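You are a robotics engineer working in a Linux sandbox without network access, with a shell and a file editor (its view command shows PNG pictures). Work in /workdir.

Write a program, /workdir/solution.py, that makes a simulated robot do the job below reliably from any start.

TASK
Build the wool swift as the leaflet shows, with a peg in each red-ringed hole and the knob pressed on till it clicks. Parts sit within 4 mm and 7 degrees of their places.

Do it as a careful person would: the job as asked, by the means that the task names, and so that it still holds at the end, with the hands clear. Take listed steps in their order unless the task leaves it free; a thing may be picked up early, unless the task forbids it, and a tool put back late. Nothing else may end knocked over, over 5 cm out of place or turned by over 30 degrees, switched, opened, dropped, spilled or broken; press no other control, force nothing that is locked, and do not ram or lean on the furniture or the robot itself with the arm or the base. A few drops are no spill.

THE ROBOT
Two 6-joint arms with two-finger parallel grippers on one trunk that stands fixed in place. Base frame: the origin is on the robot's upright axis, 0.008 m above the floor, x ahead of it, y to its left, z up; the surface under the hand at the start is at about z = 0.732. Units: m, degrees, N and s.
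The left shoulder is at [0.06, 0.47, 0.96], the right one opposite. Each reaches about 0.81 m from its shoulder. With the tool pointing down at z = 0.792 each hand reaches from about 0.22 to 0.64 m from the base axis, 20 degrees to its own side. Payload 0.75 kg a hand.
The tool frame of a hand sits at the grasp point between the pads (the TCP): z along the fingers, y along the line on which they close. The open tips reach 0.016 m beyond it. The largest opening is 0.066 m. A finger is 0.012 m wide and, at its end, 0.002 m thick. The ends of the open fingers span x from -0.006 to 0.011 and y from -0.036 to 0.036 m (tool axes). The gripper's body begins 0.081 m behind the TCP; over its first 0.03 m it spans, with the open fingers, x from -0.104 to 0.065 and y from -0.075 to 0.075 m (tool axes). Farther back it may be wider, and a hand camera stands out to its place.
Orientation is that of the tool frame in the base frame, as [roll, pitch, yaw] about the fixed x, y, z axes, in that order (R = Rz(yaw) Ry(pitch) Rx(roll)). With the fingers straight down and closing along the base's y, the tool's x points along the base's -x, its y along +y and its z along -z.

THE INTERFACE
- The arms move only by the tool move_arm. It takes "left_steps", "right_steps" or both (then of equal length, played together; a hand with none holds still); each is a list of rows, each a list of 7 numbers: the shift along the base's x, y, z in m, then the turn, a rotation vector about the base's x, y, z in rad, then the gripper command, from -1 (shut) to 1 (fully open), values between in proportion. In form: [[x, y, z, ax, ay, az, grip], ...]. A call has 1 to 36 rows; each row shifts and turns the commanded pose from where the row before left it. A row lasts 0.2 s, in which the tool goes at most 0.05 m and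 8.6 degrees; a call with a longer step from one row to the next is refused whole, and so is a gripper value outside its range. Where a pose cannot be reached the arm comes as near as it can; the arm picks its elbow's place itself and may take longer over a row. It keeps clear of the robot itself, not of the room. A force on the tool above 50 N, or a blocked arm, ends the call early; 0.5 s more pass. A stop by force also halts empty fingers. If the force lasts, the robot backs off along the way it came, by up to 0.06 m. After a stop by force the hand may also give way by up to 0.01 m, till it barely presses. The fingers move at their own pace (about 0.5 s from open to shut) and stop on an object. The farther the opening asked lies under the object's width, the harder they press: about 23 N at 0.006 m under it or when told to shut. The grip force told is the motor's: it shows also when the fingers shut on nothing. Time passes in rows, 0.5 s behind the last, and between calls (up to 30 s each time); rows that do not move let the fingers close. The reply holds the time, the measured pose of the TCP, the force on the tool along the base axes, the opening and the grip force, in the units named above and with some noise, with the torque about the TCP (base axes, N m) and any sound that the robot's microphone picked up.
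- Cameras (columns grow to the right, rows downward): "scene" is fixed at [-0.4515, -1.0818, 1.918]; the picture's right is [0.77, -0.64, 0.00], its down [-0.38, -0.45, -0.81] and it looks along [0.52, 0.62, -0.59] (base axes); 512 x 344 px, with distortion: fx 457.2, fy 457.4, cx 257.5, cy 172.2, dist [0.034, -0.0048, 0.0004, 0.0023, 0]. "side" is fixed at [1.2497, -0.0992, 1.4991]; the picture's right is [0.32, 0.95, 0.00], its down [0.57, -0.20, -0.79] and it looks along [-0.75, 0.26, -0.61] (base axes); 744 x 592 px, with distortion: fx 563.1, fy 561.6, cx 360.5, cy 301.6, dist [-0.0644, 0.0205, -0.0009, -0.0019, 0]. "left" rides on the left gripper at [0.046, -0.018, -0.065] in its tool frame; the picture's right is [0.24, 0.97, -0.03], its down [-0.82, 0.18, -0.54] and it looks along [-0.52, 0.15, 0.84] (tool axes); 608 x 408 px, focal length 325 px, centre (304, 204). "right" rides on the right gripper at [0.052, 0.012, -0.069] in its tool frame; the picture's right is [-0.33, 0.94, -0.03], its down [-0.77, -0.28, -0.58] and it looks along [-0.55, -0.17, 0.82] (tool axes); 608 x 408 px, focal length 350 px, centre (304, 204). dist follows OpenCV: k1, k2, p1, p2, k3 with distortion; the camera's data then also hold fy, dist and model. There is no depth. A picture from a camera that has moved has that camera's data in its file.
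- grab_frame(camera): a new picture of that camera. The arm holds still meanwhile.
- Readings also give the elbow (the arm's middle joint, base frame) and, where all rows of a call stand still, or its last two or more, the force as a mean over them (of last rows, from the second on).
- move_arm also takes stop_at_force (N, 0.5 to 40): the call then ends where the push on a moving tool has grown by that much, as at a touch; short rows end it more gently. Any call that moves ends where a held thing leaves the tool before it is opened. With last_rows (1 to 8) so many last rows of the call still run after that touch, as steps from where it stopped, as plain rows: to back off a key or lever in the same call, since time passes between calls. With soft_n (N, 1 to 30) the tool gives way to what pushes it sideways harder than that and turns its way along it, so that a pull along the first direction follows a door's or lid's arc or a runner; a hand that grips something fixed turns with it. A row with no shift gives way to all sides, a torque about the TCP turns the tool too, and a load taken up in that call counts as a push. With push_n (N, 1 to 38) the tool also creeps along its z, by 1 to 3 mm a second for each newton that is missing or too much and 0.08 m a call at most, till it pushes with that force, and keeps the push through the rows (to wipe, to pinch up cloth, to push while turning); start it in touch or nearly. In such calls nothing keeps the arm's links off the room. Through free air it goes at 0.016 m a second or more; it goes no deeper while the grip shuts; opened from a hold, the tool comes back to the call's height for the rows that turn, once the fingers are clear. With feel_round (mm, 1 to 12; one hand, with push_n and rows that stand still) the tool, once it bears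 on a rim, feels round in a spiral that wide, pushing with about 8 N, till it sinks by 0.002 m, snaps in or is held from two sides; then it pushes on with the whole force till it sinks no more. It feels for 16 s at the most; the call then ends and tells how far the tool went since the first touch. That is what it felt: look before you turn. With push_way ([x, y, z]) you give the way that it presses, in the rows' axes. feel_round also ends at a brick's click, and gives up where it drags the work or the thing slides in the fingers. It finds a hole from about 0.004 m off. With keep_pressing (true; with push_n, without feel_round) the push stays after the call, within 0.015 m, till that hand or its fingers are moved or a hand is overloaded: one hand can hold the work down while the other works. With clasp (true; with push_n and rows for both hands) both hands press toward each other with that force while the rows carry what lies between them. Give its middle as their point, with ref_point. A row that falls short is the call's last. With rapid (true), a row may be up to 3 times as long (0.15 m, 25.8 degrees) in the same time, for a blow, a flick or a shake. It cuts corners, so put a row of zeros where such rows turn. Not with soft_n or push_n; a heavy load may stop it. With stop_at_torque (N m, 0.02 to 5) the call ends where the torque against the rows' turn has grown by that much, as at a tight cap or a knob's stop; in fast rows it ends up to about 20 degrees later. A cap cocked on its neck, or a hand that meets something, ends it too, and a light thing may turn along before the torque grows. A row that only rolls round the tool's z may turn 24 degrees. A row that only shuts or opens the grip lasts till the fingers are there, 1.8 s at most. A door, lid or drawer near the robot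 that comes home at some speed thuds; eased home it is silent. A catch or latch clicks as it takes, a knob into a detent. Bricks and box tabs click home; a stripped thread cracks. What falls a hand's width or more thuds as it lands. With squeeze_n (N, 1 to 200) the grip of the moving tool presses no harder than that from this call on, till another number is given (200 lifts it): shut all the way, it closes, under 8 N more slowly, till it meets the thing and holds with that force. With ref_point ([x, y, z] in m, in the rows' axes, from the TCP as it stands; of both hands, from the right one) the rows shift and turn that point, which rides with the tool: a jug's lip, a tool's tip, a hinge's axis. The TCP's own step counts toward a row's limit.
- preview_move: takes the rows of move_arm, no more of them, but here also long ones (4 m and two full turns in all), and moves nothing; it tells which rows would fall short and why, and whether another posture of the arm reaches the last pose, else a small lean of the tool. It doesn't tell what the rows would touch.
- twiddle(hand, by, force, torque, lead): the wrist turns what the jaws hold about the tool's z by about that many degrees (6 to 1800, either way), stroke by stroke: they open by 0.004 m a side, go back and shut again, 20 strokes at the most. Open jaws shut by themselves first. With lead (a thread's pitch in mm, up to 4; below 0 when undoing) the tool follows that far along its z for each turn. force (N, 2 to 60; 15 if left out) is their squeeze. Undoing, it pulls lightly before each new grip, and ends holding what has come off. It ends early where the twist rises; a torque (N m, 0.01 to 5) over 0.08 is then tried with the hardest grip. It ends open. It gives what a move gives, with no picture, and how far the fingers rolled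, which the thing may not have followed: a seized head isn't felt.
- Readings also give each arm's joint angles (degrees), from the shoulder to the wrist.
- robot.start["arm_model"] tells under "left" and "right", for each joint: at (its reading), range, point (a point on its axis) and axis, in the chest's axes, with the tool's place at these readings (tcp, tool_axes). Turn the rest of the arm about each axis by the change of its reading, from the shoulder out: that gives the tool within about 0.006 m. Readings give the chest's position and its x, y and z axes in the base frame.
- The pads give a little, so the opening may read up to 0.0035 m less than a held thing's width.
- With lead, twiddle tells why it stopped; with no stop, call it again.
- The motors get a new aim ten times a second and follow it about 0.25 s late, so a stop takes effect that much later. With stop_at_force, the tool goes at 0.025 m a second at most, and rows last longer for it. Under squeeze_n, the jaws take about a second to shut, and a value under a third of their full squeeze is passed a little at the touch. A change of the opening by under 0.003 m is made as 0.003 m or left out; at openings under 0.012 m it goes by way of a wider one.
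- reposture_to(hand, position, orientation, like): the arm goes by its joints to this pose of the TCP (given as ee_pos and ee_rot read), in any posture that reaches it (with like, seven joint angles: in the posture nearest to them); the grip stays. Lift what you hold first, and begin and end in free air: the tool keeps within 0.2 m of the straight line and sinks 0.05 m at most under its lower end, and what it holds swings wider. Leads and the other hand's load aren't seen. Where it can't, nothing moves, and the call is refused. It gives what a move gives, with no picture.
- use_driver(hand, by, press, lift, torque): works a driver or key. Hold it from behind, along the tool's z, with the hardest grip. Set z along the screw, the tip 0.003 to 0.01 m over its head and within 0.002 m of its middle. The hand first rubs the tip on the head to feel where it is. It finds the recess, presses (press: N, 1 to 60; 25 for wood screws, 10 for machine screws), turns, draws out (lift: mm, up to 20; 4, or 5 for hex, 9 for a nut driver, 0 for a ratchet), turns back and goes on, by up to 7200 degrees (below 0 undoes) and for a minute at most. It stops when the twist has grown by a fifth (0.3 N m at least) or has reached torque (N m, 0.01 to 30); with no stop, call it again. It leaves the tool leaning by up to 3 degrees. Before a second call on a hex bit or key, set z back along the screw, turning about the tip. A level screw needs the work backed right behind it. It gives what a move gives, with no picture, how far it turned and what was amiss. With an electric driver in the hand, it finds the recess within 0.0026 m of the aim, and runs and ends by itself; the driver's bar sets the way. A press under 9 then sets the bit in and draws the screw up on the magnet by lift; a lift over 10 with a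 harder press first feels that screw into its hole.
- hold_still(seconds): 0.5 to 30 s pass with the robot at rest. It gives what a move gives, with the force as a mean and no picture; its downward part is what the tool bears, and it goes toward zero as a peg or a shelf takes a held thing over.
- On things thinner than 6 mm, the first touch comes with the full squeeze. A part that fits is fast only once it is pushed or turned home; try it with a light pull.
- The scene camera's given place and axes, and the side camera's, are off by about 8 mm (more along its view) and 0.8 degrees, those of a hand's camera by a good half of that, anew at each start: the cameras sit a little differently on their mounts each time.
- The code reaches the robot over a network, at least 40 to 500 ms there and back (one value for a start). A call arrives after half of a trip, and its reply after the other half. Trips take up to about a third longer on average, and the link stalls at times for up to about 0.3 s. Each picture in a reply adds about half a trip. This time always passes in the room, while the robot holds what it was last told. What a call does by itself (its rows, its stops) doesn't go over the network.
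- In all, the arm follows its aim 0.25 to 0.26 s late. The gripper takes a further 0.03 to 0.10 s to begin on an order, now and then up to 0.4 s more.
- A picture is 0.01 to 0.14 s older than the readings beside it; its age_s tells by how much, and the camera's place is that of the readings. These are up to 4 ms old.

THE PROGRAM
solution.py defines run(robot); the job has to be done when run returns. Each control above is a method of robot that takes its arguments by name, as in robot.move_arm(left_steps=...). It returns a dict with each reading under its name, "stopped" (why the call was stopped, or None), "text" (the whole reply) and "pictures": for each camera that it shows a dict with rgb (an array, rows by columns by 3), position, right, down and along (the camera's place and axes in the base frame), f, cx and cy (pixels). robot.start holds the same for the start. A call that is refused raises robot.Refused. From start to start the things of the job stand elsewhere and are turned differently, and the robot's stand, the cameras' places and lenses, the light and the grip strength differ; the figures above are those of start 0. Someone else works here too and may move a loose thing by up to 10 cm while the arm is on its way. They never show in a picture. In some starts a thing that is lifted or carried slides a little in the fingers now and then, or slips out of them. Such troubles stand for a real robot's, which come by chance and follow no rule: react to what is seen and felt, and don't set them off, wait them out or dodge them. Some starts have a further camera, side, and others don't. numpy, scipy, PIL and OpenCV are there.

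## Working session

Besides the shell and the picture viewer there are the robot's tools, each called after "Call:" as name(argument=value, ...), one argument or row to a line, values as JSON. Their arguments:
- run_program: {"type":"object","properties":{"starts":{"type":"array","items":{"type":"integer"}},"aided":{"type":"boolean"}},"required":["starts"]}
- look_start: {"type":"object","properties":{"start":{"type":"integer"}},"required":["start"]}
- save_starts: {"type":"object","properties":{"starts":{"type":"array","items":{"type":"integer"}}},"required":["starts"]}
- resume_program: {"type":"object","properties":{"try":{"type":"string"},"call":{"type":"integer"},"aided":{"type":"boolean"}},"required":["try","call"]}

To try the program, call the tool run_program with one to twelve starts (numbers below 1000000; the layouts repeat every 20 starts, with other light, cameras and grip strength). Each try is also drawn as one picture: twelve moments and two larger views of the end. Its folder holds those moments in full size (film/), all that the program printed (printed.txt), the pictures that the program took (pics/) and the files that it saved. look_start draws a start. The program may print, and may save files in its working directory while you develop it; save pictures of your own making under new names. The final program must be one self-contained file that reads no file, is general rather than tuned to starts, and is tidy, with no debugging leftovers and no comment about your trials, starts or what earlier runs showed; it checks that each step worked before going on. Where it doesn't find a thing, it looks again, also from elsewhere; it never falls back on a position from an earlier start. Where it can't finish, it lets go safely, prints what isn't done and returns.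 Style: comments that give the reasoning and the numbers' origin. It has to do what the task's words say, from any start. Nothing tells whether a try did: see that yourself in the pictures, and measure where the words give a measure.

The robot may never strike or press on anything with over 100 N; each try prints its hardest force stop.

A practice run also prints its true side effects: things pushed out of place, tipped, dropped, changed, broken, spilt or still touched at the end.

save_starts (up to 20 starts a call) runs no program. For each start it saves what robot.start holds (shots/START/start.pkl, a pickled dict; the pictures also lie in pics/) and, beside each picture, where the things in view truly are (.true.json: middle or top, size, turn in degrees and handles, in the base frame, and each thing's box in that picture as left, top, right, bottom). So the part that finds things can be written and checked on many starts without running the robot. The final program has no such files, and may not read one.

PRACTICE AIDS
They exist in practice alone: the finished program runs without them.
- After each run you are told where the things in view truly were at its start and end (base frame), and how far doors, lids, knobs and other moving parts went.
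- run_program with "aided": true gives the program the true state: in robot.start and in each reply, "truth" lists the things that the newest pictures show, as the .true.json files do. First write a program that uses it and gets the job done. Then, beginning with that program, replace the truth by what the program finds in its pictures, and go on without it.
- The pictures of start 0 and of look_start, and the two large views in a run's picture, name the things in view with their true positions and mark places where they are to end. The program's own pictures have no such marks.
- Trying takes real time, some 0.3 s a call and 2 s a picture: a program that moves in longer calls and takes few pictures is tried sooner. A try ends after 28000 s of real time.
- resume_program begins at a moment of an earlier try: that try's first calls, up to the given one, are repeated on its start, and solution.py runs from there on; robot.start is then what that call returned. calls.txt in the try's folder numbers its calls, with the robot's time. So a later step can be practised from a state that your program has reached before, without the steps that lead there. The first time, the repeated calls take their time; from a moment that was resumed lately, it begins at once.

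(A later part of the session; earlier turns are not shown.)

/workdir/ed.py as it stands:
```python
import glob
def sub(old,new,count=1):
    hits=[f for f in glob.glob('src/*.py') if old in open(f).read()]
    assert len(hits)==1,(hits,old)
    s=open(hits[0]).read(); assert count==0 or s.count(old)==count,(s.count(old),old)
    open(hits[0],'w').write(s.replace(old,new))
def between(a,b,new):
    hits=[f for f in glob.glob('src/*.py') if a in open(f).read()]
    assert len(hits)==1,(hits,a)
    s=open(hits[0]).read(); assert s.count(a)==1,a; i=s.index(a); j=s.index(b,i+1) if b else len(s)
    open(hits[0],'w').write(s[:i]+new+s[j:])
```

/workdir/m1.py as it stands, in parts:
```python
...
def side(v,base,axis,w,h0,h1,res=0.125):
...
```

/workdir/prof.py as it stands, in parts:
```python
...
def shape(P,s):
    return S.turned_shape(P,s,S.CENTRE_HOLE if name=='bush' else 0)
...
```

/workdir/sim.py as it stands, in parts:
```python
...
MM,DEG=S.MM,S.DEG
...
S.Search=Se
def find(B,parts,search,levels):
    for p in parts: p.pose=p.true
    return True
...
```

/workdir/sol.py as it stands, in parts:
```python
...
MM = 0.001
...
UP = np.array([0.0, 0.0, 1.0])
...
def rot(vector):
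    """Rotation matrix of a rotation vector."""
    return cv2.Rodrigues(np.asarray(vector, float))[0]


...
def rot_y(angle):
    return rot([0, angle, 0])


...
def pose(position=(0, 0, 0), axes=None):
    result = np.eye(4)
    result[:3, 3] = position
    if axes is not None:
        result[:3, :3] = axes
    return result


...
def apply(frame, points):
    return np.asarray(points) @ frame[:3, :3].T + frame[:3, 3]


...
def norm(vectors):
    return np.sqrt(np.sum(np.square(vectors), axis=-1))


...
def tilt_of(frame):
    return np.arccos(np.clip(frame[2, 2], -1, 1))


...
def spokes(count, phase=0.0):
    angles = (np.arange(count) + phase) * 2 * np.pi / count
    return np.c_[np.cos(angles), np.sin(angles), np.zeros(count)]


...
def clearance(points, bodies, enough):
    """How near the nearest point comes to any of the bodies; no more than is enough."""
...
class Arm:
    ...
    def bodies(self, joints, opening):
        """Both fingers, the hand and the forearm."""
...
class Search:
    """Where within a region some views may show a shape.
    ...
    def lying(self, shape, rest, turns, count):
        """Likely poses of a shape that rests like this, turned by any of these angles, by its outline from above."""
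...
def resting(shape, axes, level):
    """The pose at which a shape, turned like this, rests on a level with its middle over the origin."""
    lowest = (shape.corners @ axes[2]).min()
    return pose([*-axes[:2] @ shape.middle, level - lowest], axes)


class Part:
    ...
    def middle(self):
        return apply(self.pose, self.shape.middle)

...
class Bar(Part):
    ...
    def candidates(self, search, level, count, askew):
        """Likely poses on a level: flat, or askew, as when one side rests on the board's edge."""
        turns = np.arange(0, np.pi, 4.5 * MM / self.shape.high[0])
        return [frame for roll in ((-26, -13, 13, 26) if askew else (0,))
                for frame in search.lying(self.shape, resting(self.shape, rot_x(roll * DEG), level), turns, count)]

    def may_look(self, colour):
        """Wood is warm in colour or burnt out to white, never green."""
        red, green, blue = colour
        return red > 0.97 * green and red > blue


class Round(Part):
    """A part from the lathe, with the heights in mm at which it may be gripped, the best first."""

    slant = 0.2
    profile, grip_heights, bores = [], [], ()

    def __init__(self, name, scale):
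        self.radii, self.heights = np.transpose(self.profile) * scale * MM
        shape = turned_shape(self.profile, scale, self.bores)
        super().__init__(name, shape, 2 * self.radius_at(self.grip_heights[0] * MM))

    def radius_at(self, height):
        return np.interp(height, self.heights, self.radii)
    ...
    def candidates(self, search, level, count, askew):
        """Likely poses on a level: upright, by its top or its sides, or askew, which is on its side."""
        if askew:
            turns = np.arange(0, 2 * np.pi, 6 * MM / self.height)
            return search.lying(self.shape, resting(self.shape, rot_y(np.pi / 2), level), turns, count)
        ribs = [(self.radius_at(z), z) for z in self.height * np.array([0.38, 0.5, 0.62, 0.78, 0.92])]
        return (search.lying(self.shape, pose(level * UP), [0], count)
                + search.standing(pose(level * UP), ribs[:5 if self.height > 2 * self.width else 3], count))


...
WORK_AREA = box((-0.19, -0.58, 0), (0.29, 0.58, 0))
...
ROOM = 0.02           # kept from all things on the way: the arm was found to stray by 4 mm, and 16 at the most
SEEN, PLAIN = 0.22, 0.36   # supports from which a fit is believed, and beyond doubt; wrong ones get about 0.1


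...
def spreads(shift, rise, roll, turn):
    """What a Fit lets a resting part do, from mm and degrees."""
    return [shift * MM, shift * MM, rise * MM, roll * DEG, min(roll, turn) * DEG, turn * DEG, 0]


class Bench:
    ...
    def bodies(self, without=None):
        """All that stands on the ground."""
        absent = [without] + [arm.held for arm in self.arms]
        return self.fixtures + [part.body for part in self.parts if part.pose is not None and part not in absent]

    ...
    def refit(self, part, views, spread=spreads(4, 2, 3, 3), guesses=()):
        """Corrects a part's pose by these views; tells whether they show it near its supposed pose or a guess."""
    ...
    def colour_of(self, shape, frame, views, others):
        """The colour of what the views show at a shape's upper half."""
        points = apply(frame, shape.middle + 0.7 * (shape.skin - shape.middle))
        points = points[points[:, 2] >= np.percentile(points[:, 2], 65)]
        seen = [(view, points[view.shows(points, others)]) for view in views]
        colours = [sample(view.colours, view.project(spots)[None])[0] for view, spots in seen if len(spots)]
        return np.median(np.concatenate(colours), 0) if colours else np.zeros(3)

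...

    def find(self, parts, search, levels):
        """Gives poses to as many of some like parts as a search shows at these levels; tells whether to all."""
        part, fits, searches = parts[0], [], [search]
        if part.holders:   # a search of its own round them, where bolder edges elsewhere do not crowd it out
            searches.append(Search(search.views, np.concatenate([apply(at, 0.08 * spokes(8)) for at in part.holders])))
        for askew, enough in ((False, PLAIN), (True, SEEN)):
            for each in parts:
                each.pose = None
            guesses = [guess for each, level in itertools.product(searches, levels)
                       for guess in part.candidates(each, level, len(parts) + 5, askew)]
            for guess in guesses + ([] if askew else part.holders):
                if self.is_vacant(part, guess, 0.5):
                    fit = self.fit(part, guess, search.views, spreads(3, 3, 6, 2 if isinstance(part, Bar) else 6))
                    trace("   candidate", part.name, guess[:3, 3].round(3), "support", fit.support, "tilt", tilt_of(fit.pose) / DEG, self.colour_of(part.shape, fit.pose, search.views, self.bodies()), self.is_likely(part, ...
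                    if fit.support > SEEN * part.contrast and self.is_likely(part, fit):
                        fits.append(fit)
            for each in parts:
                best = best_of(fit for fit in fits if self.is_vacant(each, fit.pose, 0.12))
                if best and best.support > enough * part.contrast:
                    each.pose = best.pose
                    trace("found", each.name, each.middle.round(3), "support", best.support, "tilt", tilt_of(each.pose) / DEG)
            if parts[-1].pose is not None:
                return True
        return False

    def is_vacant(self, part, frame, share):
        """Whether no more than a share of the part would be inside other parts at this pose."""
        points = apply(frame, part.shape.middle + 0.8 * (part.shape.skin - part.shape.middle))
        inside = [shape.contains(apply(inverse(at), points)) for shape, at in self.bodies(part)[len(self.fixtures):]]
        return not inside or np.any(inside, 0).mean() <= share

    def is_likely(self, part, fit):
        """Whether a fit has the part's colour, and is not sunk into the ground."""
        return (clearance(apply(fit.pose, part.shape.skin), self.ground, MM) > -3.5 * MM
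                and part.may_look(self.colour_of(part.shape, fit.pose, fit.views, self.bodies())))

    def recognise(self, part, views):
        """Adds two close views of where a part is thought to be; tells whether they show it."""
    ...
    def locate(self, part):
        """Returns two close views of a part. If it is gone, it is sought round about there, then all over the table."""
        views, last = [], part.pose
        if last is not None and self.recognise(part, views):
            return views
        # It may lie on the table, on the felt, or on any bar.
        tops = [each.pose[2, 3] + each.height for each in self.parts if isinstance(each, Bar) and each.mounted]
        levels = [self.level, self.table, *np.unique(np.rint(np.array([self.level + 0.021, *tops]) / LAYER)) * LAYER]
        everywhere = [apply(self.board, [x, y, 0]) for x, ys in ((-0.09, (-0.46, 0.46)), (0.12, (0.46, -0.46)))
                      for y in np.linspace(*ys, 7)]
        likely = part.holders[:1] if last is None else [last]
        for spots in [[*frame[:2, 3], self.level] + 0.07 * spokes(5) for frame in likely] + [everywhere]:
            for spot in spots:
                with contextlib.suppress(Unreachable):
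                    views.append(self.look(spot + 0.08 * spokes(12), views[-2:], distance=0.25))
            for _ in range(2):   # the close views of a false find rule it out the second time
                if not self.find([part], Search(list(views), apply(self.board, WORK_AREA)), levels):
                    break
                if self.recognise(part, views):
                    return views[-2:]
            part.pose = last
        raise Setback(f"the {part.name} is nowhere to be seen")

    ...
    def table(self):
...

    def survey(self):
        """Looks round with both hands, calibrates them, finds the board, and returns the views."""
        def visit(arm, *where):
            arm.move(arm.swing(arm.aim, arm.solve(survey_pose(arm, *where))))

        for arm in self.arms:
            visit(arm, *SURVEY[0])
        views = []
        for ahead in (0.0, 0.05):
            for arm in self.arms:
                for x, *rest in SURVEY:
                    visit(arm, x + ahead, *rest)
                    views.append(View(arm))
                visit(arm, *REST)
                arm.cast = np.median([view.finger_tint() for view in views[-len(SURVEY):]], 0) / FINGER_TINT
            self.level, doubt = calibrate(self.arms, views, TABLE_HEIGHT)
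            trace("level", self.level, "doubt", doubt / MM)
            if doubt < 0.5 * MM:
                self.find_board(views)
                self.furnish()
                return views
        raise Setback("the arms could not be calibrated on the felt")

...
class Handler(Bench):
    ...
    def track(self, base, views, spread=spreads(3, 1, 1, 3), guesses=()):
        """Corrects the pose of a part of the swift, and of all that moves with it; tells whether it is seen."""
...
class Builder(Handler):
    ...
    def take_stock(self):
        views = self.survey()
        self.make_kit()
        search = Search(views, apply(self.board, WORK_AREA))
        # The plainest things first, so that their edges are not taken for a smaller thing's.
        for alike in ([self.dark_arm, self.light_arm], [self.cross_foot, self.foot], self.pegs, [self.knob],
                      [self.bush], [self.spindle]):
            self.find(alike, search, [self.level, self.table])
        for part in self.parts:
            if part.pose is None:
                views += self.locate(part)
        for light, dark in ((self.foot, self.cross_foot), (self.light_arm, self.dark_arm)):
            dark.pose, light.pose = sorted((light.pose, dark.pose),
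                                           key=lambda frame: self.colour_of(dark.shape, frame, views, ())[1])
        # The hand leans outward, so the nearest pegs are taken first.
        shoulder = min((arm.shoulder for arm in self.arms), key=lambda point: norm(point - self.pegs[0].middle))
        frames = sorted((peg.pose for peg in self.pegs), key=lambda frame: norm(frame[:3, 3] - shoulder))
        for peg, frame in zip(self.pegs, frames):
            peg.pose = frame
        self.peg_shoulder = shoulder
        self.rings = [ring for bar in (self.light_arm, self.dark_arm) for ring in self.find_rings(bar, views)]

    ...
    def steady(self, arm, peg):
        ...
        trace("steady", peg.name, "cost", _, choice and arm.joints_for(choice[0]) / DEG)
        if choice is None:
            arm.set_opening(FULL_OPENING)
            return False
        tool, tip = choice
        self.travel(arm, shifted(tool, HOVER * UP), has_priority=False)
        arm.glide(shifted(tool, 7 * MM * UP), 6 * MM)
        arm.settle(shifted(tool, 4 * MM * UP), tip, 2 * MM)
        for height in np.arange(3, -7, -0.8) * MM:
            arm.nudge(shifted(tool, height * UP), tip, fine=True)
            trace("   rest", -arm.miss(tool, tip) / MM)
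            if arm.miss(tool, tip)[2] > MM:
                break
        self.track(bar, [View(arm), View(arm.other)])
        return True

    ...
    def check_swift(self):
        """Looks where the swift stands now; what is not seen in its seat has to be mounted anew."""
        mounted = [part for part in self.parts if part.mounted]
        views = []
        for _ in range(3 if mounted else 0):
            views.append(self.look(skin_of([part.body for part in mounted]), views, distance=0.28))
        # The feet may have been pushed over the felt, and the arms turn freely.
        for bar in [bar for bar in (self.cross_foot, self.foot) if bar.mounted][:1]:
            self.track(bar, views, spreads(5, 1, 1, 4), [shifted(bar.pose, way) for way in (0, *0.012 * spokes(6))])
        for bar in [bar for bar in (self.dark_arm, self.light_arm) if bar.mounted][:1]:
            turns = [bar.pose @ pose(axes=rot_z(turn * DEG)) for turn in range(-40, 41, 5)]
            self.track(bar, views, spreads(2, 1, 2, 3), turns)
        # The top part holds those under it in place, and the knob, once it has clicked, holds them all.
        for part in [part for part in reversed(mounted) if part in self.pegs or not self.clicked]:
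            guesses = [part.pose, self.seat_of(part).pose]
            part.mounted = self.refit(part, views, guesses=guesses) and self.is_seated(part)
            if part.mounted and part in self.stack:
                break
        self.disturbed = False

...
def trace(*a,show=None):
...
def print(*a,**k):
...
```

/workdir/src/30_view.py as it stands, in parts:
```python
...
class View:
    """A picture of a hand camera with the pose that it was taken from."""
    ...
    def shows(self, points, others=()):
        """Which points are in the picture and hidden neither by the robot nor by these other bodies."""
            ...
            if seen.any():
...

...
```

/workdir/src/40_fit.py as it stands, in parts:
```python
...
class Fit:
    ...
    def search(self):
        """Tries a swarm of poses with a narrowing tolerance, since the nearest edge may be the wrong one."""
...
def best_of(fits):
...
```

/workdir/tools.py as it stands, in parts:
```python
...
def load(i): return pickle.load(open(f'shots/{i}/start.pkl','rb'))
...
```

```bash
cd /workdir && export OMP_NUM_THREADS=1 && python - <<'E'
from ed import *
sub("np.arange(3, -7, -0.8) * MM","np.arange(3, -10, -0.8) * MM",1)
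sub('''            self.track(bar, views, spreads(2, 1, 2, 3), turns)
''','''            self.track(bar, views, spreads(2, 1, 2, 3), turns)
        if self.dark_arm.mounted:   # the arms have some play against each other
            self.refit(self.light_arm, views)
''',1)
E
cat src/45_search.py; awk '{n=substr($1,2)+0} n>=613' runs/023_start100/trace.txt | grep -v -e "move miss" -e sink -e " hold " -e doubts -e " ease " -e "refit light arm" -e "refit dark arm" | cut -c1-150 | head -70
```

```text
# ---------------------------------------------------------------- finding things

CELL, LAYER = 1.5 * MM, 4 * MM   # the search's steps in plan and in height


class Search:
    """Where within a region some views may show a shape.

    The views are laid on a level plane. Edges at that very height fall together and add up; the felt's speckle and
    all that is higher or lower cancel out. An edge is a complex number whose angle is twice its normal's.
    """

    def __init__(self, views, corners):
        self.views, self.low, self.high = views, corners[:, :2].min(0), corners[:, :2].max(0)
        borders = ConvexHull(corners[:, :2]).equations
        self.inside = np.all(level_grid(self.low, self.high, CELL, 1) @ borders.T < 0, -1)
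        self.level_edges = functools.cache(self.level_edges)

    def edges_by_view(self, height):
        """For each view: the window of the grid that it covers, the grid there, its edges and their weights."""
        whole = level_grid(self.low, self.high, CELL, height)
        for view in self.views:
            coarse = whole[::8, ::8]
            seen = np.argwhere(view.frames(view.project(coarse)) & (norm(coarse - view.eye) < 0.55))
            if len(seen) < 20 or not np.ptp(seen, axis=0).all():
                continue
            window = tuple(slice(8 * first, 8 * last + 8) for first, last in zip(seen.min(0), seen.max(0)))
            grid = whole[window]
            tones = blur(view.from_above(view.tones, grid), 0.7)
            along_x, along_y = cv2.Sobel(tones, -1, 0, 1, scale=1 / 8), cv2.Sobel(tones, -1, 1, 0, scale=1 / 8)
            xx, yy, xy = [(a * b) @ np.ones(3, np.float32)
                          for a, b in ((along_x, along_x), (along_y, along_y), (along_x, along_y))]
            edges = (xx - yy + 2j * xy) / (xx + yy + 2 * cv2.blur(xx + yy, (15, 15)) + 6)
            ahead = (grid - view.eye) @ view.pose[:3, 2]
            weight = cv2.erode(view.from_above(view.unscreened, grid), np.ones((7, 7))) * (ahead > 0.03)
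            yield view, window, grid, edges, weight / (1 + (ahead / 0.35) ** 4)

    def mean_map(self, layers):
        total = np.zeros(self.inside.shape, np.complex64)
        weights = np.full(self.inside.shape, 0.3, np.float32)   # what a single far view shows is not yet believed
        for window, values, weight in layers:
            total[window] += values * weight
            weights[window] += weight
        return total / weights

    def level_edges(self, height):
        return self.mean_map((window, edges, weight) for _, window, _, edges, weight in self.edges_by_view(height))

    def lying(self, shape, rest, turns, count):
        """Likely poses of a shape that rests like this, turned by any of these angles, by its outline from above."""
        eye = apply(inverse(rest), [1e-3, 1e-3, 100])
        middles, spans = shape.outline(eye)
        points, spans = apply(rest, middles), unit(spans @ rest[:3, :3].T)
        level = (abs(spans[:, 2]) < 0.5) & ~shape.hides(middles + unit(eye) * 1.5 * MM, eye, -0.3 * MM)
        points, spans = points[level], spans[level]
        places, normals = points[:, :2] @ [1, 1j] / CELL, -(spans[:, :2] @ [1, 1j]) ** 2
        heights = np.rint(points[:, 2] / LAYER) * LAYER
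        # Its four sides count alike, and the worst most, or any long straight edge would pass for a bar.
        sides = np.where(abs(spans[:, 0]) > abs(spans[:, 1]), points[:, 1] > 0, 2 + (points[:, 0] > 0))
        normals /= np.bincount(sides)[sides]
        rim = int(abs(places).max()) + 2
        layers = {height: [np.pad(part(self.level_edges(height)), rim) for part in (np.real, np.imag)]
                  for height in set(heights)}
        rows, columns = self.inside.shape
        best, best_turn = np.zeros((2, rows, columns), np.float32)
        for turn in turns:
            scores = np.zeros((4, rows, columns), np.float32)
            for place, normal, height, side in zip(places * np.exp(1j * turn), normals * np.exp(2j * turn), heights, sides):
                x, y = rim + round(place.real), rim + round(place.imag)
                for layer, factor in zip(layers[height], (normal.real, normal.imag)):
                    cv2.scaleAdd(layer[x:x + rows, y:y + columns], factor, scores[side], scores[side])
            score = (scores.min(0) + scores.mean(0)) / 2
            best_turn[score > best] = turn
            best = np.maximum(best, score)
        return [pose(spot, rot_z(best_turn[cell])) @ rest for cell, spot in self.peaks(best, count)]

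    def standing(self, rest, ribs, count):
        """Likely poses of an upright round shape, by its two sides at some (radius, height) ribs."""
        def sides(radius, height):
            for view, window, grid, edges, weight in self.edges_by_view(rest[2, 3] + height):
                across = unit(grid[..., :2] - view.eye[:2]) @ [[0, 1], [-1, 0]]
                response = (edges * (across @ [1, -1j]) ** 2).real.astype(np.float32)
                cells = np.moveaxis(np.indices(response.shape), 0, -1)
                one, other = [sample(response, (cells + k * across * radius / CELL)[..., ::-1]) for k in (-1, 1)]
                yield window, (np.minimum(one, other) + (one + other) / 2) / 2, weight

        score = np.mean([self.mean_map(sides(*rib)).real for rib in ribs], 0)
        return [shifted(rest, spot) for _, spot in self.peaks(score, count)]

    def peaks(self, score, count):
        cells = np.argwhere((score == cv2.dilate(score, np.ones((11, 11)))) & (score > 0) & self.inside)
        for cell in cells[np.argsort(-score[tuple(cells.T)])[:count]]:
            yield tuple(cell), np.r_[self.low + cell * CELL, 0]


[613] SETBACK the peg 2 or its seat cannot be made out
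[622] refit cross foot support 0.318 moved [-0.665  0.304 -0.238] tilt 0.374 doubt 0.315 #155
[622] refit peg 1 support 0.013 moved [2.9 0.4 1.1] tilt 2.121 doubt 0.386 #157
[622] put [ 35.7  32.   97.1 -18.5  48.7  83.8]
[647] refit peg 1 support 0.07 moved [-1.2 -3.4  1. ] tilt 6.622 doubt 0.316 #159
[658]    candidate peg 1 [0.434 0.333 0.8  ] support 0.166 tilt 1.286 [189.5 141.1 103.5] True
[658]    candidate peg 1 [0.467 0.125 0.751] support 0.214 tilt 89.55 [181.4 181.2 168.8] False
[658]    candidate peg 1 [0.349 0.131 0.751] support 0.39 tilt 88.894 [182.9 182.8 170.5] False
[658]    candidate peg 1 [ 0.49  -0.229  0.751] support 0.167 tilt 88.268 [96.9 83.9 52.7] True
[658]    candidate peg 1 [ 0.478 -0.232  0.741] support 0.162 tilt 88.812 [162.6 176.7 165.4] False
[686]    candidate peg 1 [ 0.535 -0.231  0.742] support 0.454 tilt 0.084 [121.7  85.9  53.9] True
[686]    candidate peg 1 [ 0.539 -0.223  0.732] support 0.205 tilt 5.403 [92.9 90.2 64.5] False
[686]    candidate peg 1 [ 0.455 -0.239  0.742] support 0.521 tilt 0.609 [98.1 75.4 44.8] True
[686]    candidate peg 1 [ 0.534 -0.23   0.742] support 0.453 tilt 0.088 [121.8  86.   53.7] True
[686]    candidate peg 1 [ 0.539 -0.223  0.732] support 0.169 tilt 4.449 [90.  87.  60.4] False
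[686]    candidate peg 1 [ 0.527 -0.244  0.764] support 0.257 tilt 3.531 [125.7  97.4  70.4] True
[686]    candidate peg 1 [0.349 0.13  0.751] support 0.391 tilt 89.011 [184.3 184.2 171.8] False
[686]    candidate peg 1 [ 0.457 -0.304  0.741] support 0.236 tilt 85.37 [193.3 182.6 165.9] False
[686]    candidate peg 1 [ 0.447 -0.32   0.751] support 0.165 tilt 82.717 [139.  134.5  89.9] True
[686]    candidate peg 1 [ 0.457 -0.303  0.741] support 0.206 tilt 85.395 [193.6 183.1 166.2] False
[686] SETBACK the peg 1 is nowhere to be seen
[694] refit peg 2 support 0.586 moved [-0.999  0.402  0.207] tilt 0.164 doubt 0.208 #160
[694] seated? peg 2 [  31.5 -105.3  -43.7] tilt 0.164 turn 36.456
[694] plan peg 2 cost 0.506
[694] grip peg 2 right at [ 0.  0. 50.] lean 30.0 play 26.0 take [ 20.9  26.2 114.1  51.9  26.2 -87.2]
[696] refit peg 2 support 0.478 moved [ 0.405  0.241 -0.037] tilt 0.104 doubt 0.603 #161
[696] refit peg 2 support 0.617 moved [-0.321 -0.255  0.078] tilt 0.156 doubt 0.161 #162
[700] refit peg 2 support 0.416 moved [0.202 0.319 0.004] tilt 0.034 doubt 0.586 #163
[700] refit peg 2 support 0.629 moved [-0.203 -0.284  0.045] tilt 0.172 doubt 0.153 #164
[700] take miss [ 1.073 -0.517 -0.074]
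[701] gap 11.0 12.428
[702] put [ 51.4  26.7 101.2 -38.1  39.   79.4]
[766] refit peg 2 support 0.476 moved [-0.004 -0.04   0.543] tilt 0.041 doubt 0.274 #192
[766] seated? peg 2 [-0.158  0.181  0.47 ] tilt 0.041 turn 0.029
[771] refit peg 3 support 0.589 moved [-0.121 -0.099  0.26 ] tilt 0.081 doubt 0.228 #193
[771] seated? peg 3 [  73.  -315.7  -43.3] tilt 0.081 turn 0.471
[771] plan peg 3 cost 0.343
[771] grip peg 3 right at [ 0.  0. 50.] lean 25.0 play 26.0 take [ 11.2  35.2  94.2  32.6  40.6 -78.1]
[774] refit peg 3 support 0.44 moved [ 0.289  0.218 -0.028] tilt 0.105 doubt 0.583 #194
[774] refit peg 3 support 0.567 moved [-0.23  -0.193  0.094] tilt 0.149 doubt 0.201 #195
[778] refit peg 3 support 0.479 moved [ 0.247  0.106 -0.102] tilt 0.048 doubt 0.57 #196
[778] refit peg 3 support 0.569 moved [-0.195 -0.134  0.105] tilt 0.138 doubt 0.191 #197
[778] take miss [0.432 0.515 1.002]
[779] gap 11.0 12.428
[780] put [50.6 47.4 60.9 -3.  47.   7.8]
[835] refit peg 3 support 0.541 moved [ 0.152 -0.169  0.363] tilt 0.417 doubt 0.198 #219
[835] seated? peg 3 [-0.208 -0.401  0.695] tilt 0.417 turn 0.002
[840] refit peg 4 support 0.563 moved [-0.187 -0.235  0.011] tilt 0.1 doubt 0.217 #220
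[840] seated? peg 4 [ 253.8 -142.1  -44.1] tilt 0.1 turn 8.292
[840] plan peg 4 cost 0.229
[840] grip peg 4 right at [ 0.  0. 50.] lean 15.0 play 26.0 take [ 31.7  44.3  73.6 -16.6  61.1  89.9]
[843] refit peg 4 support 0.534 moved [ 0.134 -0.034 -0.169] tilt 0.042 doubt 0.544 #221
[843] refit peg 4 support 0.589 moved [-0.084  0.067  0.118] tilt 0.057 doubt 0.191 #222
[847] refit peg 4 support 0.558 moved [ 0.205 -0.178 -0.244] tilt 0.159 doubt 0.517 #223
[847] refit peg 4 support 0.608 moved [-0.143  0.196  0.192] tilt 0.055 doubt 0.182 #224
[847] take miss [-0.018 -0.001  0.163]
[848] gap 11.2 12.428
[849] put [ 65.8  22.4 103.7 -17.8  49.1  77.6]
[918] refit peg 4 support 0.545 moved [-0.786  0.078  0.856] tilt 0.281 doubt 0.262 #256
[918] seated? peg 4 [-0.687  0.041  0.732] tilt 0.281 turn 0.173
[923] refit peg 1 support 0.095 moved [ 1.3 -1.3 -1.5] tilt 7.254 doubt 0.326 #257
[934]    candidate peg 1 [ 0.415 -0.133  0.764] support 0.201 tilt 4.451 [102.7  68.8  41.3] True
[934]    candidate peg 1 [ 0.603 -0.239  0.742] support 0.176 tilt 5.238 [57.3 73.9 58. ] False
[934]    candidate peg 1 [ 0.6   -0.227  0.764] support 0.222 tilt 0.915 [28.  33.6 22.3] False
[934]    candidate peg 1 [ 0.608 -0.259  0.764] support 0.232 tilt 0.684 [26.6 30.2 19.8] False
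[934]    candidate peg 1 [ 0.596 -0.209  0.796] support 0.234 tilt 3.929 [164.9 153.2 121.2] True
[934]    candidate peg 1 [ 0.608 -0.257  0.796] support 0.156 tilt 0.901 [169.6 158.7 127. ] True
[934]    candidate peg 1 [0.348 0.128 0.751] support 0.421 tilt 88.83 [184.8 187.5 170.4] False
[934]    candidate peg 1 [ 0.56  -0.223  0.751] support 0.245 tilt 88.963 [78.2 65.7 35.6] True
[934]    candidate peg 1 [ 0.522 -0.212  0.773] support 0.195 tilt 85.437 [105.7  97.4  74.3] True
```

```bash
cd /workdir && export OMP_NUM_THREADS=1 && cat > nf.py <<'E'
# nf.py RUN...: at each search, true lying rounds and the candidates near them
import glob,sys,re,pickle,numpy as np
for d in sys.argv[1:]:
    d='runs/'+d; log=pickle.load(open(d+'/slim.pkl','rb')); C={}; res={}
    for l in open(d+'/trace.txt'):
        m=re.match(r'\[(\d+)\] +candidate (peg \d|knob|bush|spindle) \[(.*?)\] support (\S+) tilt (\S+) \[(.*)\] (\w+)',l)
        if m and int(m[1])>70: C.setdefault((int(m[1]),m[2]),[]).append((np.array(m[3].split(),float),float(m[4]),float(m[5]),np.array(m[6].split(),float).round().astype(int),m[7]))
        m=re.match(r'\[(\d+)\] (found|SETBACK)(.*)',l)
        if m: res.setdefault(int(m[1]),[]).append(m[3][:50])
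    print('==',d[5:])
    for (i,name),c in list(C.items())[:5]:
        T={}
        for k in range(i-12,i):
            for t in log[k][2].get('truth') or []:
                if name[:3] in t['name'] and t['tilt']>12: T[tuple(np.round(t['centre'],2))]=t
        print(i,name,res.get(i))
        for t in T.values():
            near=[x for x in c if np.linalg.norm(x[0][:2]-t['centre'][:2])<.065 and x[2]>30]; b=max(near,key=lambda x:x[1]) if near else None
            print('    ',t['centre'],t['tilt'],b and b[1:])
E
python nf.py 019_start84 019_start86 019_start95 019_start97 023_start102 023_start110 | cut -c1-170
```

```text
== 019_start84
588 peg 2 [' peg 2 [ 0.612 -0.423  0.807] support 0.388 tilt 0']
     [0.548, -0.016, 0.861] 14 None
592 peg 2 None
     [0.548, -0.016, 0.861] 14 None
620 peg 2 [' the peg 2 is nowhere to be seen']
     [0.548, -0.016, 0.861] 14 None
759 peg 2 [' peg 2 [0.357 0.014 0.813] support 0.251 tilt 5.64']
     [0.548, -0.015, 0.861] 15 None
763 peg 2 [' peg 2 [ 0.563 -0.317  0.765] support 0.304 tilt 8']
     [0.548, -0.015, 0.861] 15 None
== 019_start86
477 peg 1 [' peg 1 [ 0.431 -0.136  0.769] support 0.294 tilt 8']
     [0.574, 0.095, 0.748] 89 (0.293, 88.982, array([241, 235, 233]), 'False')
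481 peg 1 None
     [0.574, 0.095, 0.748] 89 (0.294, 89.025, array([242, 235, 233]), 'False')
510 peg 1 [' the peg 1 is nowhere to be seen']
     [0.574, 0.095, 0.748] 89 (0.193, 90.782, array([247, 239, 234]), 'False')
702 peg 1 [' peg 1 [ 0.422 -0.191  0.841] support 0.327 tilt 2']
     [0.574, 0.095, 0.748] 89 (0.39, 89.043, array([254, 243, 238]), 'False')
706 peg 1 [' peg 1 [ 0.288 -0.046  0.812] support 0.335 tilt 0']
     [0.574, 0.095, 0.748] 89 (0.353, 89.071, array([254, 243, 239]), 'False')
== 019_start95
652 peg 1 [' peg 1 [ 0.61  -0.274  0.762] support 0.285 tilt 9']
     [0.701, -0.148, 0.758] 87 None
     [0.46, -0.157, 0.856] 13 None
     [0.66, 0.075, 0.76] 89 (0.188, 88.409, array([229, 228, 213]), 'False')
     [0.137, -0.251, 0.01] 89 None
656 peg 1 [' peg 1 [ 0.459 -0.166  0.865] support 0.25 tilt 2.']
     [0.701, -0.148, 0.758] 87 None
     [0.46, -0.157, 0.856] 13 None
     [0.66, 0.075, 0.76] 89 None
     [0.137, -0.251, 0.01] 89 None
688 peg 1 [' the peg 1 is nowhere to be seen']
     [0.701, -0.148, 0.758] 87 None
     [0.46, -0.157, 0.856] 13 None
     [0.66, 0.075, 0.76] 89 None
     [0.137, -0.251, 0.01] 89 None
707 peg 2 [' peg 2 [ 0.46  -0.16   0.857] support 0.421 tilt 1']
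     [0.701, -0.148, 0.758] 87 None
     [0.46, -0.157, 0.856] 13 None
     [0.66, 0.075, 0.76] 89 None
     [0.137, -0.251, 0.01] 89 None
774 peg 3 None
     [0.701, -0.148, 0.758] 87 None
     [0.543, -0.277, 0.76] 89 (0.271, 89.048, array([110,  81,  34]), 'False')
     [0.66, 0.075, 0.76] 89 (0.188, 89.553, array([196, 162, 105]), 'False')
     [0.137, -0.251, 0.01] 89 None
== 019_start97
732 peg 1 [' peg 1 [ 0.549 -0.076  0.768] support 0.381 tilt 8']
     [0.368, 0.057, 0.768] 89 None
     [0.548, -0.08, 0.768] 89 (0.381, 88.639, array([223, 216, 198]), 'True')
     [0.436, 0.108, 0.768] 89 None
768 peg 2 [' peg 2 [0.367 0.059 0.768] support 0.251 tilt 91.0']
     [0.368, 0.057, 0.768] 89 (0.251, 91.015, array([231, 206, 172]), 'True')
     [0.548, -0.087, 0.768] 89 None
     [0.436, 0.108, 0.768] 89 None
772 peg 2 [' peg 2 [0.435 0.111 0.767] support 0.253 tilt 91.4']
     [0.368, 0.057, 0.768] 89 (0.252, 90.783, array([230, 211, 180]), 'True')
     [0.548, -0.087, 0.768] 89 None
     [0.436, 0.108, 0.768] 89 (0.253, 91.448, array([233, 217, 187]), 'True')
804 peg 2 [' peg 2 [0.367 0.059 0.768] support 0.233 tilt 91.0']
     [0.368, 0.057, 0.768] 89 (0.233, 91.093, array([230, 210, 178]), 'True')
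     [0.548, -0.087, 0.768] 89 None
     [0.436, 0.108, 0.768] 89 None
826 peg 3 [' peg 3 [ 0.279 -0.02   0.835] support 0.233 tilt 1']
     [0.368, 0.057, 0.768] 89 None
     [0.548, -0.087, 0.768] 89 (0.457, 88.894, array([236, 222, 200]), 'True')
     [0.436, 0.108, 0.768] 89 (0.189, 90.434, array([154, 167, 143]), 'False')
== 023_start102
804 peg 1 [' peg 1 [ 0.459 -0.07   0.79 ] support 0.404 tilt 9']
     [0.302, -0.045, 0.765] 89 None
     [0.38, 0.013, 0.779] 107 None
     [0.604, -0.035, 0.756] 89 (0.304, 87.814, array([223, 205, 180]), 'True')
808 peg 1 None
     [0.302, -0.045, 0.765] 89 None
     [0.38, 0.013, 0.779] 107 (0.246, 94.609, array([127,  92,  58]), 'False')
     [0.604, -0.035, 0.756] 89 (0.17, 92.066, array([242, 232, 205]), 'True')
837 peg 1 [' peg 1 [ 0.303 -0.043  0.765] support 0.492 tilt 8']
     [0.302, -0.045, 0.765] 89 (0.492, 88.601, array([249, 236, 188]), 'True')
     [0.38, 0.013, 0.779] 107 None
     [0.604, -0.035, 0.756] 89 (0.185, 91.938, array([241, 235, 214]), 'True')
965 peg 2 [' peg 2 [ 0.604 -0.034  0.756] support 0.418 tilt 8']
     [0.38, 0.013, 0.779] 107 None
     [0.604, -0.035, 0.756] 89 (0.418, 89.83, array([232, 227, 207]), 'True')
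988 peg 3 [' peg 3 [ 0.495 -0.111  0.766] support 0.383 tilt 9']
     [0.38, 0.013, 0.779] 107 None
     [0.604, -0.035, 0.756] 89 None
== 023_start110
744 peg 1 [' peg 1 [0.408 0.175 0.756] support 0.525 tilt 89.0']
     [0.497, -0.101, 0.766] 103 (0.164, 91.876, array([160, 134,  96]), 'False')
     [0.401, 0.178, 0.756] 89 (0.525, 89.012, array([240, 222, 205]), 'True')
     [0.638, 0.16, 0.747] 89 (0.322, 88.864, array([226, 203, 173]), 'True')
904 peg 2 [' peg 2 [0.644 0.155 0.746] support 0.339 tilt 88.5']
     [0.497, -0.101, 0.766] 103 None
     [0.638, 0.16, 0.747] 89 (0.339, 88.501, array([253, 226, 180]), 'True')
926 peg 3 [' peg 3 [ 0.545 -0.092  0.759] support 0.304 tilt 8']
     [0.497, -0.101, 0.766] 103 (0.165, 86.147, array([111,  80,  48]), 'True')
     [0.638, 0.16, 0.747] 89 None
930 peg 3 None
     [0.497, -0.101, 0.766] 103 (0.159, 91.827, array([254, 221, 164]), 'True')
     [0.638, 0.16, 0.747] 89 None
```

```bash
cd /workdir && for r in 019_start84 019_start86 019_start90 019_start94 019_start95 019_start97 019_start99 023_start100 023_start102 023_start110 023_start116 023_start117; do grep -A6 " found peg" runs/$r/trace.txt | grep -e "found peg" -e "refit peg" | awk '{n=substr($1,2)+0} n>100' | awk '/found/{f=$0; getline; if ($0 ~ /refit/) {sub(/.*found peg ./,"",f); sub(/support/,"s",f); printf "%s -> %s;", f, $6}}' | sed 's/  */ /g' | cut -c1-420; echo; done; awk '{n=substr($1,2)+0} n>=330 && n<372' runs/023_start102/trace.txt | grep -v "move miss" | cut -c1-140
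```

```text
 [ 0.612 -0.423 0.807] s 0.388 tilt 0.719 -> 0.118; [0.357 0.014 0.813] s 0.251 tilt 5.64 -> 0.045; [ 0.563 -0.317 0.765] s 0.304 tilt 85.629 -> 0.033; [ 0.573 -0.318 0.764] s 0.239 tilt 88.711 -> 0.095; [ 0.554 -0.016 0.864] s 0.249 tilt 14.746 -> 0.48;

 [ 0.431 -0.136 0.769] s 0.294 tilt 89.05 -> 0.134; [ 0.422 -0.191 0.841] s 0.327 tilt 2.442 -> 0.027; [ 0.288 -0.046 0.812] s 0.335 tilt 0.881 -> 0.085;

 [0.273 0.054 0.821] s 0.33 tilt 0.993 -> 0.092; [ 0.541 -0.11 0.752] s 0.237 tilt 88.286 -> 0.11; [0.661 0.157 0.746] s 0.307 tilt 89.053 -> 0.371;

 [ 0.521 -0.181 0.756] s 0.378 tilt 89.358 -> 0.607; [ 0.583 -0.2 0.753] s 0.277 tilt 88.537 -> 0.101;

 [ 0.61 -0.274 0.762] s 0.285 tilt 93.845 -> 0.025; [ 0.459 -0.166 0.865] s 0.25 tilt 2.151 -> 0.126; [ 0.46 -0.16 0.857] s 0.421 tilt 10.547 -> 0.603;

 [ 0.549 -0.076 0.768] s 0.381 tilt 88.639 -> 0.298; [0.367 0.059 0.768] s 0.251 tilt 91.015 -> 0.205; [0.435 0.111 0.767] s 0.253 tilt 91.448 -> 0.176; [0.367 0.059 0.768] s 0.233 tilt 91.093 -> 0.221; [ 0.279 -0.02 0.835] s 0.233 tilt 1.817 -> 0.032; [ 0.203 -0.179 0.813] s 0.38 tilt 1.195 -> 0.05;

 [0.513 0.025 0.758] s 0.345 tilt 91.869 -> 0.329; [ 0.493 -0.148 0.808] s 0.301 tilt 3.617 -> 0.084; [0.265 0.409 0.825] s 0.308 tilt 1.852 -> 0.005; [0.443 0.429 0.76 ] s 0.412 tilt 88.527 -> 0.567; [ 0.501 -0.183 0.799] s 0.48 tilt 0.231 -> 0.126; [0.232 0.089 0.759] s 0.416 tilt 88.965 -> 0.461;

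 [ 0.508 -0.221 0.748] s 0.245 tilt 88.963 -> 0.112; [0.401 0.127 0.75 ] s 0.387 tilt 88.732 -> 0.511;

 [ 0.459 -0.07 0.79 ] s 0.404 tilt 90.39 -> 0.037; [ 0.303 -0.043 0.765] s 0.492 tilt 88.601 -> 0.332; [ 0.604 -0.034 0.756] s 0.418 tilt 89.83 -> 0.503; [ 0.495 -0.111 0.766] s 0.383 tilt 91.433 -> 0.019;

 [0.408 0.175 0.756] s 0.525 tilt 89.012 -> 0.497; [0.644 0.155 0.746] s 0.339 tilt 88.501 -> 0.545; [ 0.545 -0.092 0.759] s 0.304 tilt 89.384 -> 0.061;

 [ 0.5 -0.341 0.81 ] s 0.342 tilt 1.689 -> 0.004; [ 0.543 -0.173 0.805] s 0.36 tilt 0.681 -> 0.008; [0.628 0.363 0.861] s 0.257 tilt 0.259 -> 0.033; [ 0.564 -0.3 0.805] s 0.293 tilt 1.825 -> -0.031; [ 0.31 -0.146 0.854] s 0.251 tilt 1.63 -> 0.033; [ 0.539 -0. 0.829] s 0.287 tilt 4.014 -> 0.122; [ 0.588 -0.345 0.806] s 0.289 tilt 10.329 -> 0.016;

 [ 0.337 -0.073 0.869] s 0.282 tilt 4.545 -> 0.211; [ 0.439 -0.253 0.829] s 0.221 tilt 6.518 -> 0.051; [ 0.336 -0.073 0.867] s 0.311 tilt 3.432 -> 0.024; [ 0.439 -0.252 0.828] s 0.233 tilt 9.447 -> 0.022;

[330] refit light arm support 0.507 moved [ 0.306 -0.679  0.181] tilt 0.72 doubt 0.186 #68
[330] refit dark arm support 0.513 moved [ 0.649  0.359 -0.875] tilt 1.108 doubt 0.268 #69
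[330] seated? dark arm [ 0.645  1.052 -0.873] tilt 1.108 turn 0.212
[335] refit knob support 0.553 moved [-0.152  0.15   0.03 ] tilt 2.001 doubt 0.295 #70
[335] seated? knob [  53.2 -183.2  -60.5] tilt 2.001 turn 0.63
[335] plan knob cost 3.774
[335] grip knob right at [-1.4  0.  19.3] lean 15.0 play 26.0 take [ 51.2  51.1  63.7 -14.8  73.2 137.8]
[338] refit knob support 0.385 moved [-0.292 -0.224  0.049] tilt 2.005 doubt 0.648 #71
[338] refit knob support 0.6 moved [0.161 0.177 0.075] tilt 2.64 doubt 0.227 #72
[342] refit knob support 0.0 moved [0. 0. 0.] tilt 2.64 doubt 1.0 #73
[343] SETBACK the knob is not seen between the fingers
[350] refit knob support 0.468 moved [-0.173 -0.091  0.142] tilt 1.378 doubt 0.331 #74
[350] seated? knob [  52.5 -183.3  -60.2] tilt 1.378 turn 1.663
[350] plan knob cost 5.108
[350] grip knob right at [ 0.  0. 14.] lean 15.0 play 26.0 take [ 50.5  52.4  62.2 -13.2  74.5 135.9]
[352] refit knob support 0.394 moved [ 0.022 -0.382  0.115] tilt 1.383 doubt 0.649 #75
[352] refit knob support 0.485 moved [-0.084  0.28   0.073] tilt 1.902 doubt 0.254 #76
[356] refit knob support 0.0 moved [-0.  0.  0.] tilt 1.902 doubt 1.0 #77
[357] SETBACK the knob is not seen between the fingers
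[364] refit knob support 0.493 moved [ 0.112  0.231 -0.103] tilt 1.605 doubt 0.336 #78
[364] seated? knob [  52.5 -183.1  -60.1] tilt 1.605 turn 0.835
[364] plan knob cost 6.386
[364] grip knob right at [-3.6  0.  21.7] lean 25.0 play 18.0 take [ 47.8  33.5 101.3 -11.5  19.8  20.8]
[366] refit knob support 0.536 moved [ 0.03  -0.198 -0.248] tilt 1.592 doubt 0.587 #79
[366] refit knob support 0.555 moved [0.072 0.104 0.003] tilt 1.364 doubt 0.298 #80
[370] refit knob support 0.529 moved [ 0.098  0.089 -0.245] tilt 1.336 doubt 0.536 #81
[370] refit knob support 0.584 moved [-0.049 -0.043  0.105] tilt 1.131 doubt 0.274 #82
[370] take miss [ 0.062  0.74  -0.77 ]
[371] gap 27.0 28.755
```

```bash
cd /workdir && export OMP_NUM_THREADS=1 && python show.py 023_start102 73 71 2>&1 | tail -1
```

```text
(no output)
```

View /workdir/v/a.png

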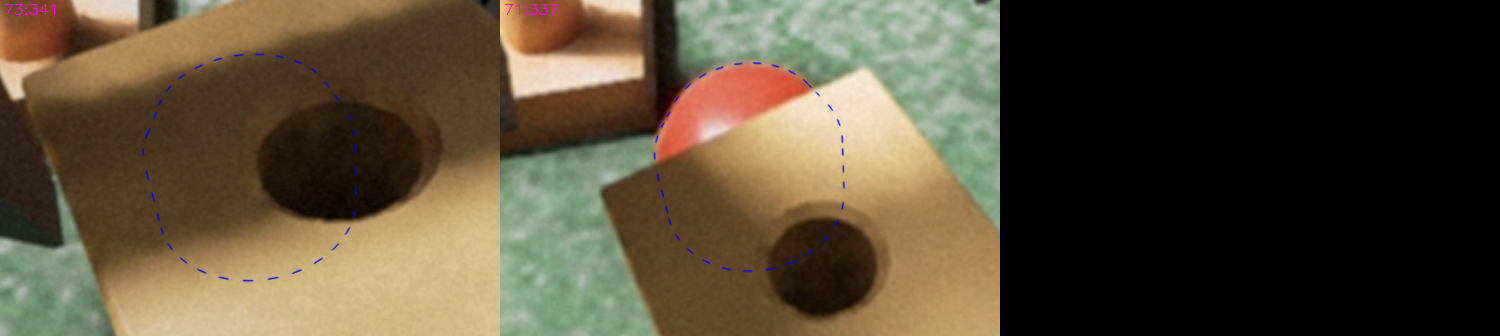

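```bash
cd /workdir && export OMP_NUM_THREADS=1 && python - <<'E'
from ed import *
between('    def find(self, parts, search, levels):','    def is_vacant(self','''    def sightings(self, part, search, levels, count, askew):
        """The fits of a part where a search suggests it at these levels, either upright or askew."""
        searches = [search]
        if part.holders:   # a search of its own round them, where bolder edges elsewhere do not crowd it out
            searches.append(Search(search.views, np.concatenate([apply(at, 0.08 * spokes(8)) for at in part.holders])))
        guesses = [guess for each, level in itertools.product(searches, levels)
                   for guess in part.candidates(each, level, count, askew)]
        for guess in guesses + ([] if askew else part.holders):
            if self.is_vacant(part, guess, 0.5) and self.is_borne(part, guess):
                fit = self.fit(part, guess, search.views, spreads(3, 3, 6, 2 if isinstance(part, Bar) else 6))
                trace("   candidate", part.name, guess[:3, 3].round(3), "support", fit.support, "tilt", tilt_of(fit.pose) / DEG, self.colour_of(part.shape, fit.pose, search.views, self.bodies()), self.is_likely(part, fit)) if fit.support > 0.15 else 0
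                if fit.support > FAINT * part.contrast and self.is_likely(part, fit):
                    yield fit

    def find(self, parts, search):
        """Gives poses to as many of some like parts as a search shows on the felt or on the table."""
        fits = []
        for askew, enough in ((False, PLAIN), (True, SEEN)):
            for part in parts:
                part.pose = None
            fits += self.sightings(parts[0], search, [self.level, self.table], len(parts) + 5, askew)
            for part in parts:
                best = best_of(fit for fit in fits if self.is_vacant(part, fit.pose, 0.12))
                if best and best.support > enough * part.contrast:
                    part.pose = best.pose
                    trace("found", part.name, part.middle.round(3), "support", best.support, "tilt", tilt_of(part.pose) / DEG)
            if parts[-1].pose is not None:
                return

''')
sub('''    def is_likely(self, part, fit):
        """Whether a fit has the part's colour, and is not sunk into the ground."""
        return (clearance(apply(fit.pose, part.shape.skin), self.ground, MM) > -3.5 * MM
''','''    def is_borne(self, part, frame):
        """Whether something would be close under the part on all sides of its middle at this pose."""
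        points, things = apply(frame, part.shape.skin), self.ground + self.bodies(part)
        sides = spokes(4) @ (points - apply(frame, part.shape.middle)).T > -8 * MM
        return all(clearance(points[side] - 5 * MM * UP, things, 3 * MM) < 3 * MM for side in sides)

    def is_likely(self, part, fit):
        """Whether a fit has the part's colour, and is sunk neither into the ground nor, if it lies, into a holder."""
        solid = self.ground + (self.fixtures if tilt_of(fit.pose) > 45 * DEG else [])
        return (clearance(apply(fit.pose, part.shape.skin), solid, MM) > -3.5 * MM
''',1)
between('''            for _ in range(2):   # the close views of a false find''','''            part.pose = last
''','''            part.pose, search = None, Search(list(views), apply(self.board, WORK_AREA))
            fits = [fit for askew in (False, True) for fit in self.sightings(part, search, levels, 6, askew)]
            for _ in range(6):   # from afar a false find may look as good as the true one
                if fits:
                    part.pose = best_of(fits).pose
                    fits = [fit for fit in fits if norm((fit.pose - part.pose)[:3, 3]) > 8 * MM]
                    if self.recognise(part, views):
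                        return views[-2:]
''')
sub('''SEEN, PLAIN = 0.22, 0.36   # supports from which a fit is believed, and beyond doubt; wrong ones get about 0.1
''','''# Supports from which a fit is worth a closer look, is believed, and is beyond doubt; wrong ones get about 0.1.
FAINT, SEEN, PLAIN = 0.15, 0.22, 0.36
''',1)
sub("self.find(alike, search, [self.level, self.table])","self.find(alike, search)",1)
sub('''        """Likely poses on a level: upright, by its top or its sides, or askew, which is on its side."""
        if askew:
            turns = np.arange(0, 2 * np.pi, 6 * MM / self.height)
            return search.lying(self.shape, resting(self.shape, rot_y(np.pi / 2), level), turns, count)
''','''        """Likely poses on a level: upright, by its top or its sides, or askew: lying, perhaps with one end raised."""
        slender = self.height > 2 * self.width
        if askew:
            turns = np.arange(0, 2 * np.pi, 6 * MM / self.height)
            return [frame for tilt in ((75, 90, 105) if slender else (90,))
                    for frame in search.lying(self.shape, resting(self.shape, rot_y(tilt * DEG), level), turns, count)]
''',1)
sub("ribs[:5 if self.height > 2 * self.width else 3]","ribs[:5 if slender else 3]",1)
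sub('''        red, green, blue = colour
        return red > 1.1 * blue and 0.58 * red < green < 1.03 * red
''','''        """Pale wood, which burns out to white where the light falls on it."""
        red, green, blue = colour
        return red > (1.0 if blue > 155 else 1.1) * blue and 0.58 * red < green < 1.04 * red

    def lookalikes(self):
        """One that has been put into its hole may have jumped and be stuck there aslant."""
        tilts = 14 * DEG * spokes(6) if self.takes and tilt_of(self.pose) < 7 * DEG else []
        return [self.pose] + [self.pose @ pose(7 * MM * UP, rot(tilt)) for tilt in tilts]
''',1)
sub("    slant = 0.2\n","    slant = 0.3\n",1)
sub('''            views.append(View(arm))
            return self.refit(part, views[-1:], spreads(1, 0.5, 0.5, 1)) and self.refit(part, views)
''','''            views.append(View(arm))
            hidden = views[-1].shows(apply(part.pose, part.shape.skin), self.bodies(part)).mean() < 0.1
            return hidden or self.refit(part, views[-1:], spreads(1, 0.5, 0.5, 1)) and self.refit(part, views)
''',1)
E
sed -i 's/^def find(B,parts,search,levels):/import types\nS.Bench.sightings=lambda B,p,*a:[types.SimpleNamespace(pose=p.true,support=1)]\nS.best_of=lambda f:list(f)[0]\ndef find(B,parts,search):/' sim.py
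python build.py; sed -n '/def shows/,/def tones/p' src/30_view.py; sed -n '/^def best_of/,$p' src/40_fit.py; cat replay.py f5.py
```

```text
    def shows(self, points, others=()):
        """Which points are in the picture and hidden neither by the robot nor by these other bodies."""
        seen = self.frames(self.project(points))
        for bodies, margin in ((self.screens, 2 * MM), (others, -0.6 * MM)):
            if seen.any():
                seen[seen] = ~hidden_by(bodies, points[seen], self.eye, margin)
        return seen

    def tones(self):
def best_of(fits):
    return max(fits, key=lambda fit: fit.support, default=None)


import pickle,glob,cv2,numpy as np
class End(BaseException): pass
class Replay:
    class Refused(Exception): pass
    def __init__(s,d,stop=None):
        s.start,s.log=pickle.load(open(glob.glob(f'runs/{d}/log.pkl')[0],'rb')); s.i=0; s.stop=stop or len(s.log)
    def __getattr__(s,n):
        if n.startswith('__'): raise AttributeError(n)
        def g(**k):
            if s.i>=s.stop: raise End()
            m,_,r=s.log[s.i]
            if m!=n: print('replay diverged at',s.i,m,n); raise End()
            s.i+=1; r=dict(r); r['pictures']={a:{**p,'rgb':cv2.imdecode(p['rgb'],1)} for a,p in r['pictures'].items()}
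            return r
        return g
def views_of(S,d,stop=None,most=999):
    """all views of a run, without running its logic"""
    R=Replay(d,stop); arms={h:S.Arm(R,h) for h in('left','right')}; V=[]; arms['left'].other=arms['right']; arms['right'].other=arms['left']
    while R.i<R.stop and len(V)<most:
        n,k,r=R.log[R.i]
        if n=='grab_frame' and k['camera'] in arms:
            v=S.View(arms[k['camera']]); v.call=R.i; v.state={h:(a.joints.copy(),a.gap) for h,a in arms.items()}; v.truth=r.get('truth'); V.append(v)
        else:
            R.i+=1
            if 'left_ee_pos' in r:
                for a in arms.values(): a.read(r)
    return list(arms.values()),V
def calibrated(S,d,stop=None,most=999):
    import os
    arms,V=views_of(S,d,stop,most); f=glob.glob(f'runs/{d}')[0]+'/cal.pkl'
    if not os.path.exists(f):
        z,_=S.calibrate(arms,V[:28],0.75); pickle.dump((z,[a.errors for a in arms]),open(f,'wb'))
    z,c=pickle.load(open(f,'rb'))
    for a,x in zip(arms,c): a.set_errors(x)
    for v in V: v.place()
    return arms,V,z
# offline take_stock vs truth (+ plans with -p); prints only what is notable
import sol as S, numpy as np, sys, time, io
from replay import *
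from tools import *
plans='-p' in sys.argv
for run in [a for a in sys.argv[1:] if a[0]!='-']:
    t0=time.time(); S._OUT=open(f'v/f5_{run}.txt','w')
    arms,V,z=calibrated(S,run,most=28); V=V[:28]; T=alltruth(V)
    for a in arms: a.cast=np.median([v.finger_tint() for v in V if v.arm is a],0)/S.FINGER_TINT
    B=S.Builder(Replay(run)); B.arms=arms; B.level=z
    def sv(): B.find_board(V); B.furnish(); return V
    B.survey=sv; B.locate=lambda p,*a:[]; out=[]
    try: B.take_stock()
    except Exception as e: out.append(repr(e))
    sup={l.split('found ')[1].split(' [')[0]:l.split('support ')[1].split()[:1] for l in open(f'v/f5_{run}.txt') if 'found' in l}
    for p in B.parts:
        key={'foot':'swift foot','light arm':'arm','dark arm':'arm'}.get(p.name,p.name.split()[0] if 'peg' in p.name else p.name)
        C=[t for t in T if key in t['name']]
        if p.pose is None: out.append(f'MISSING {p.name} {[(t["centre"],t["tilt"]) for t in C]}'); continue
        t=min(C,key=lambda t:np.linalg.norm(p.middle-t['centre'])); d=(p.middle-t['centre'])*1e3; tl=S.tilt_of(p.pose)/S.DEG
        if np.linalg.norm(d)>13 or min(abs(tl-t['tilt']),abs(180-tl-t['tilt']) if p.name=='bush' else 99)>5: out.append(f'WRONG {p.name} {p.middle.round(3)} {tl:.0f} {sup[p.name]} true {t["centre"]} {t["tilt"]}')
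        elif sum(map(float,sup[p.name]))<.36: out.append(f'weak {p.name} {sup[p.name]}')
    out.append('scale %+.1f%%'%(100*B.scale/(max(t['size'][0] for t in T if 'board' in t['name'])/.88)-100)); out.append('t %.0f'%(time.time()-t0))
    print(run,'|',' | '.join(out),flush=True)
```

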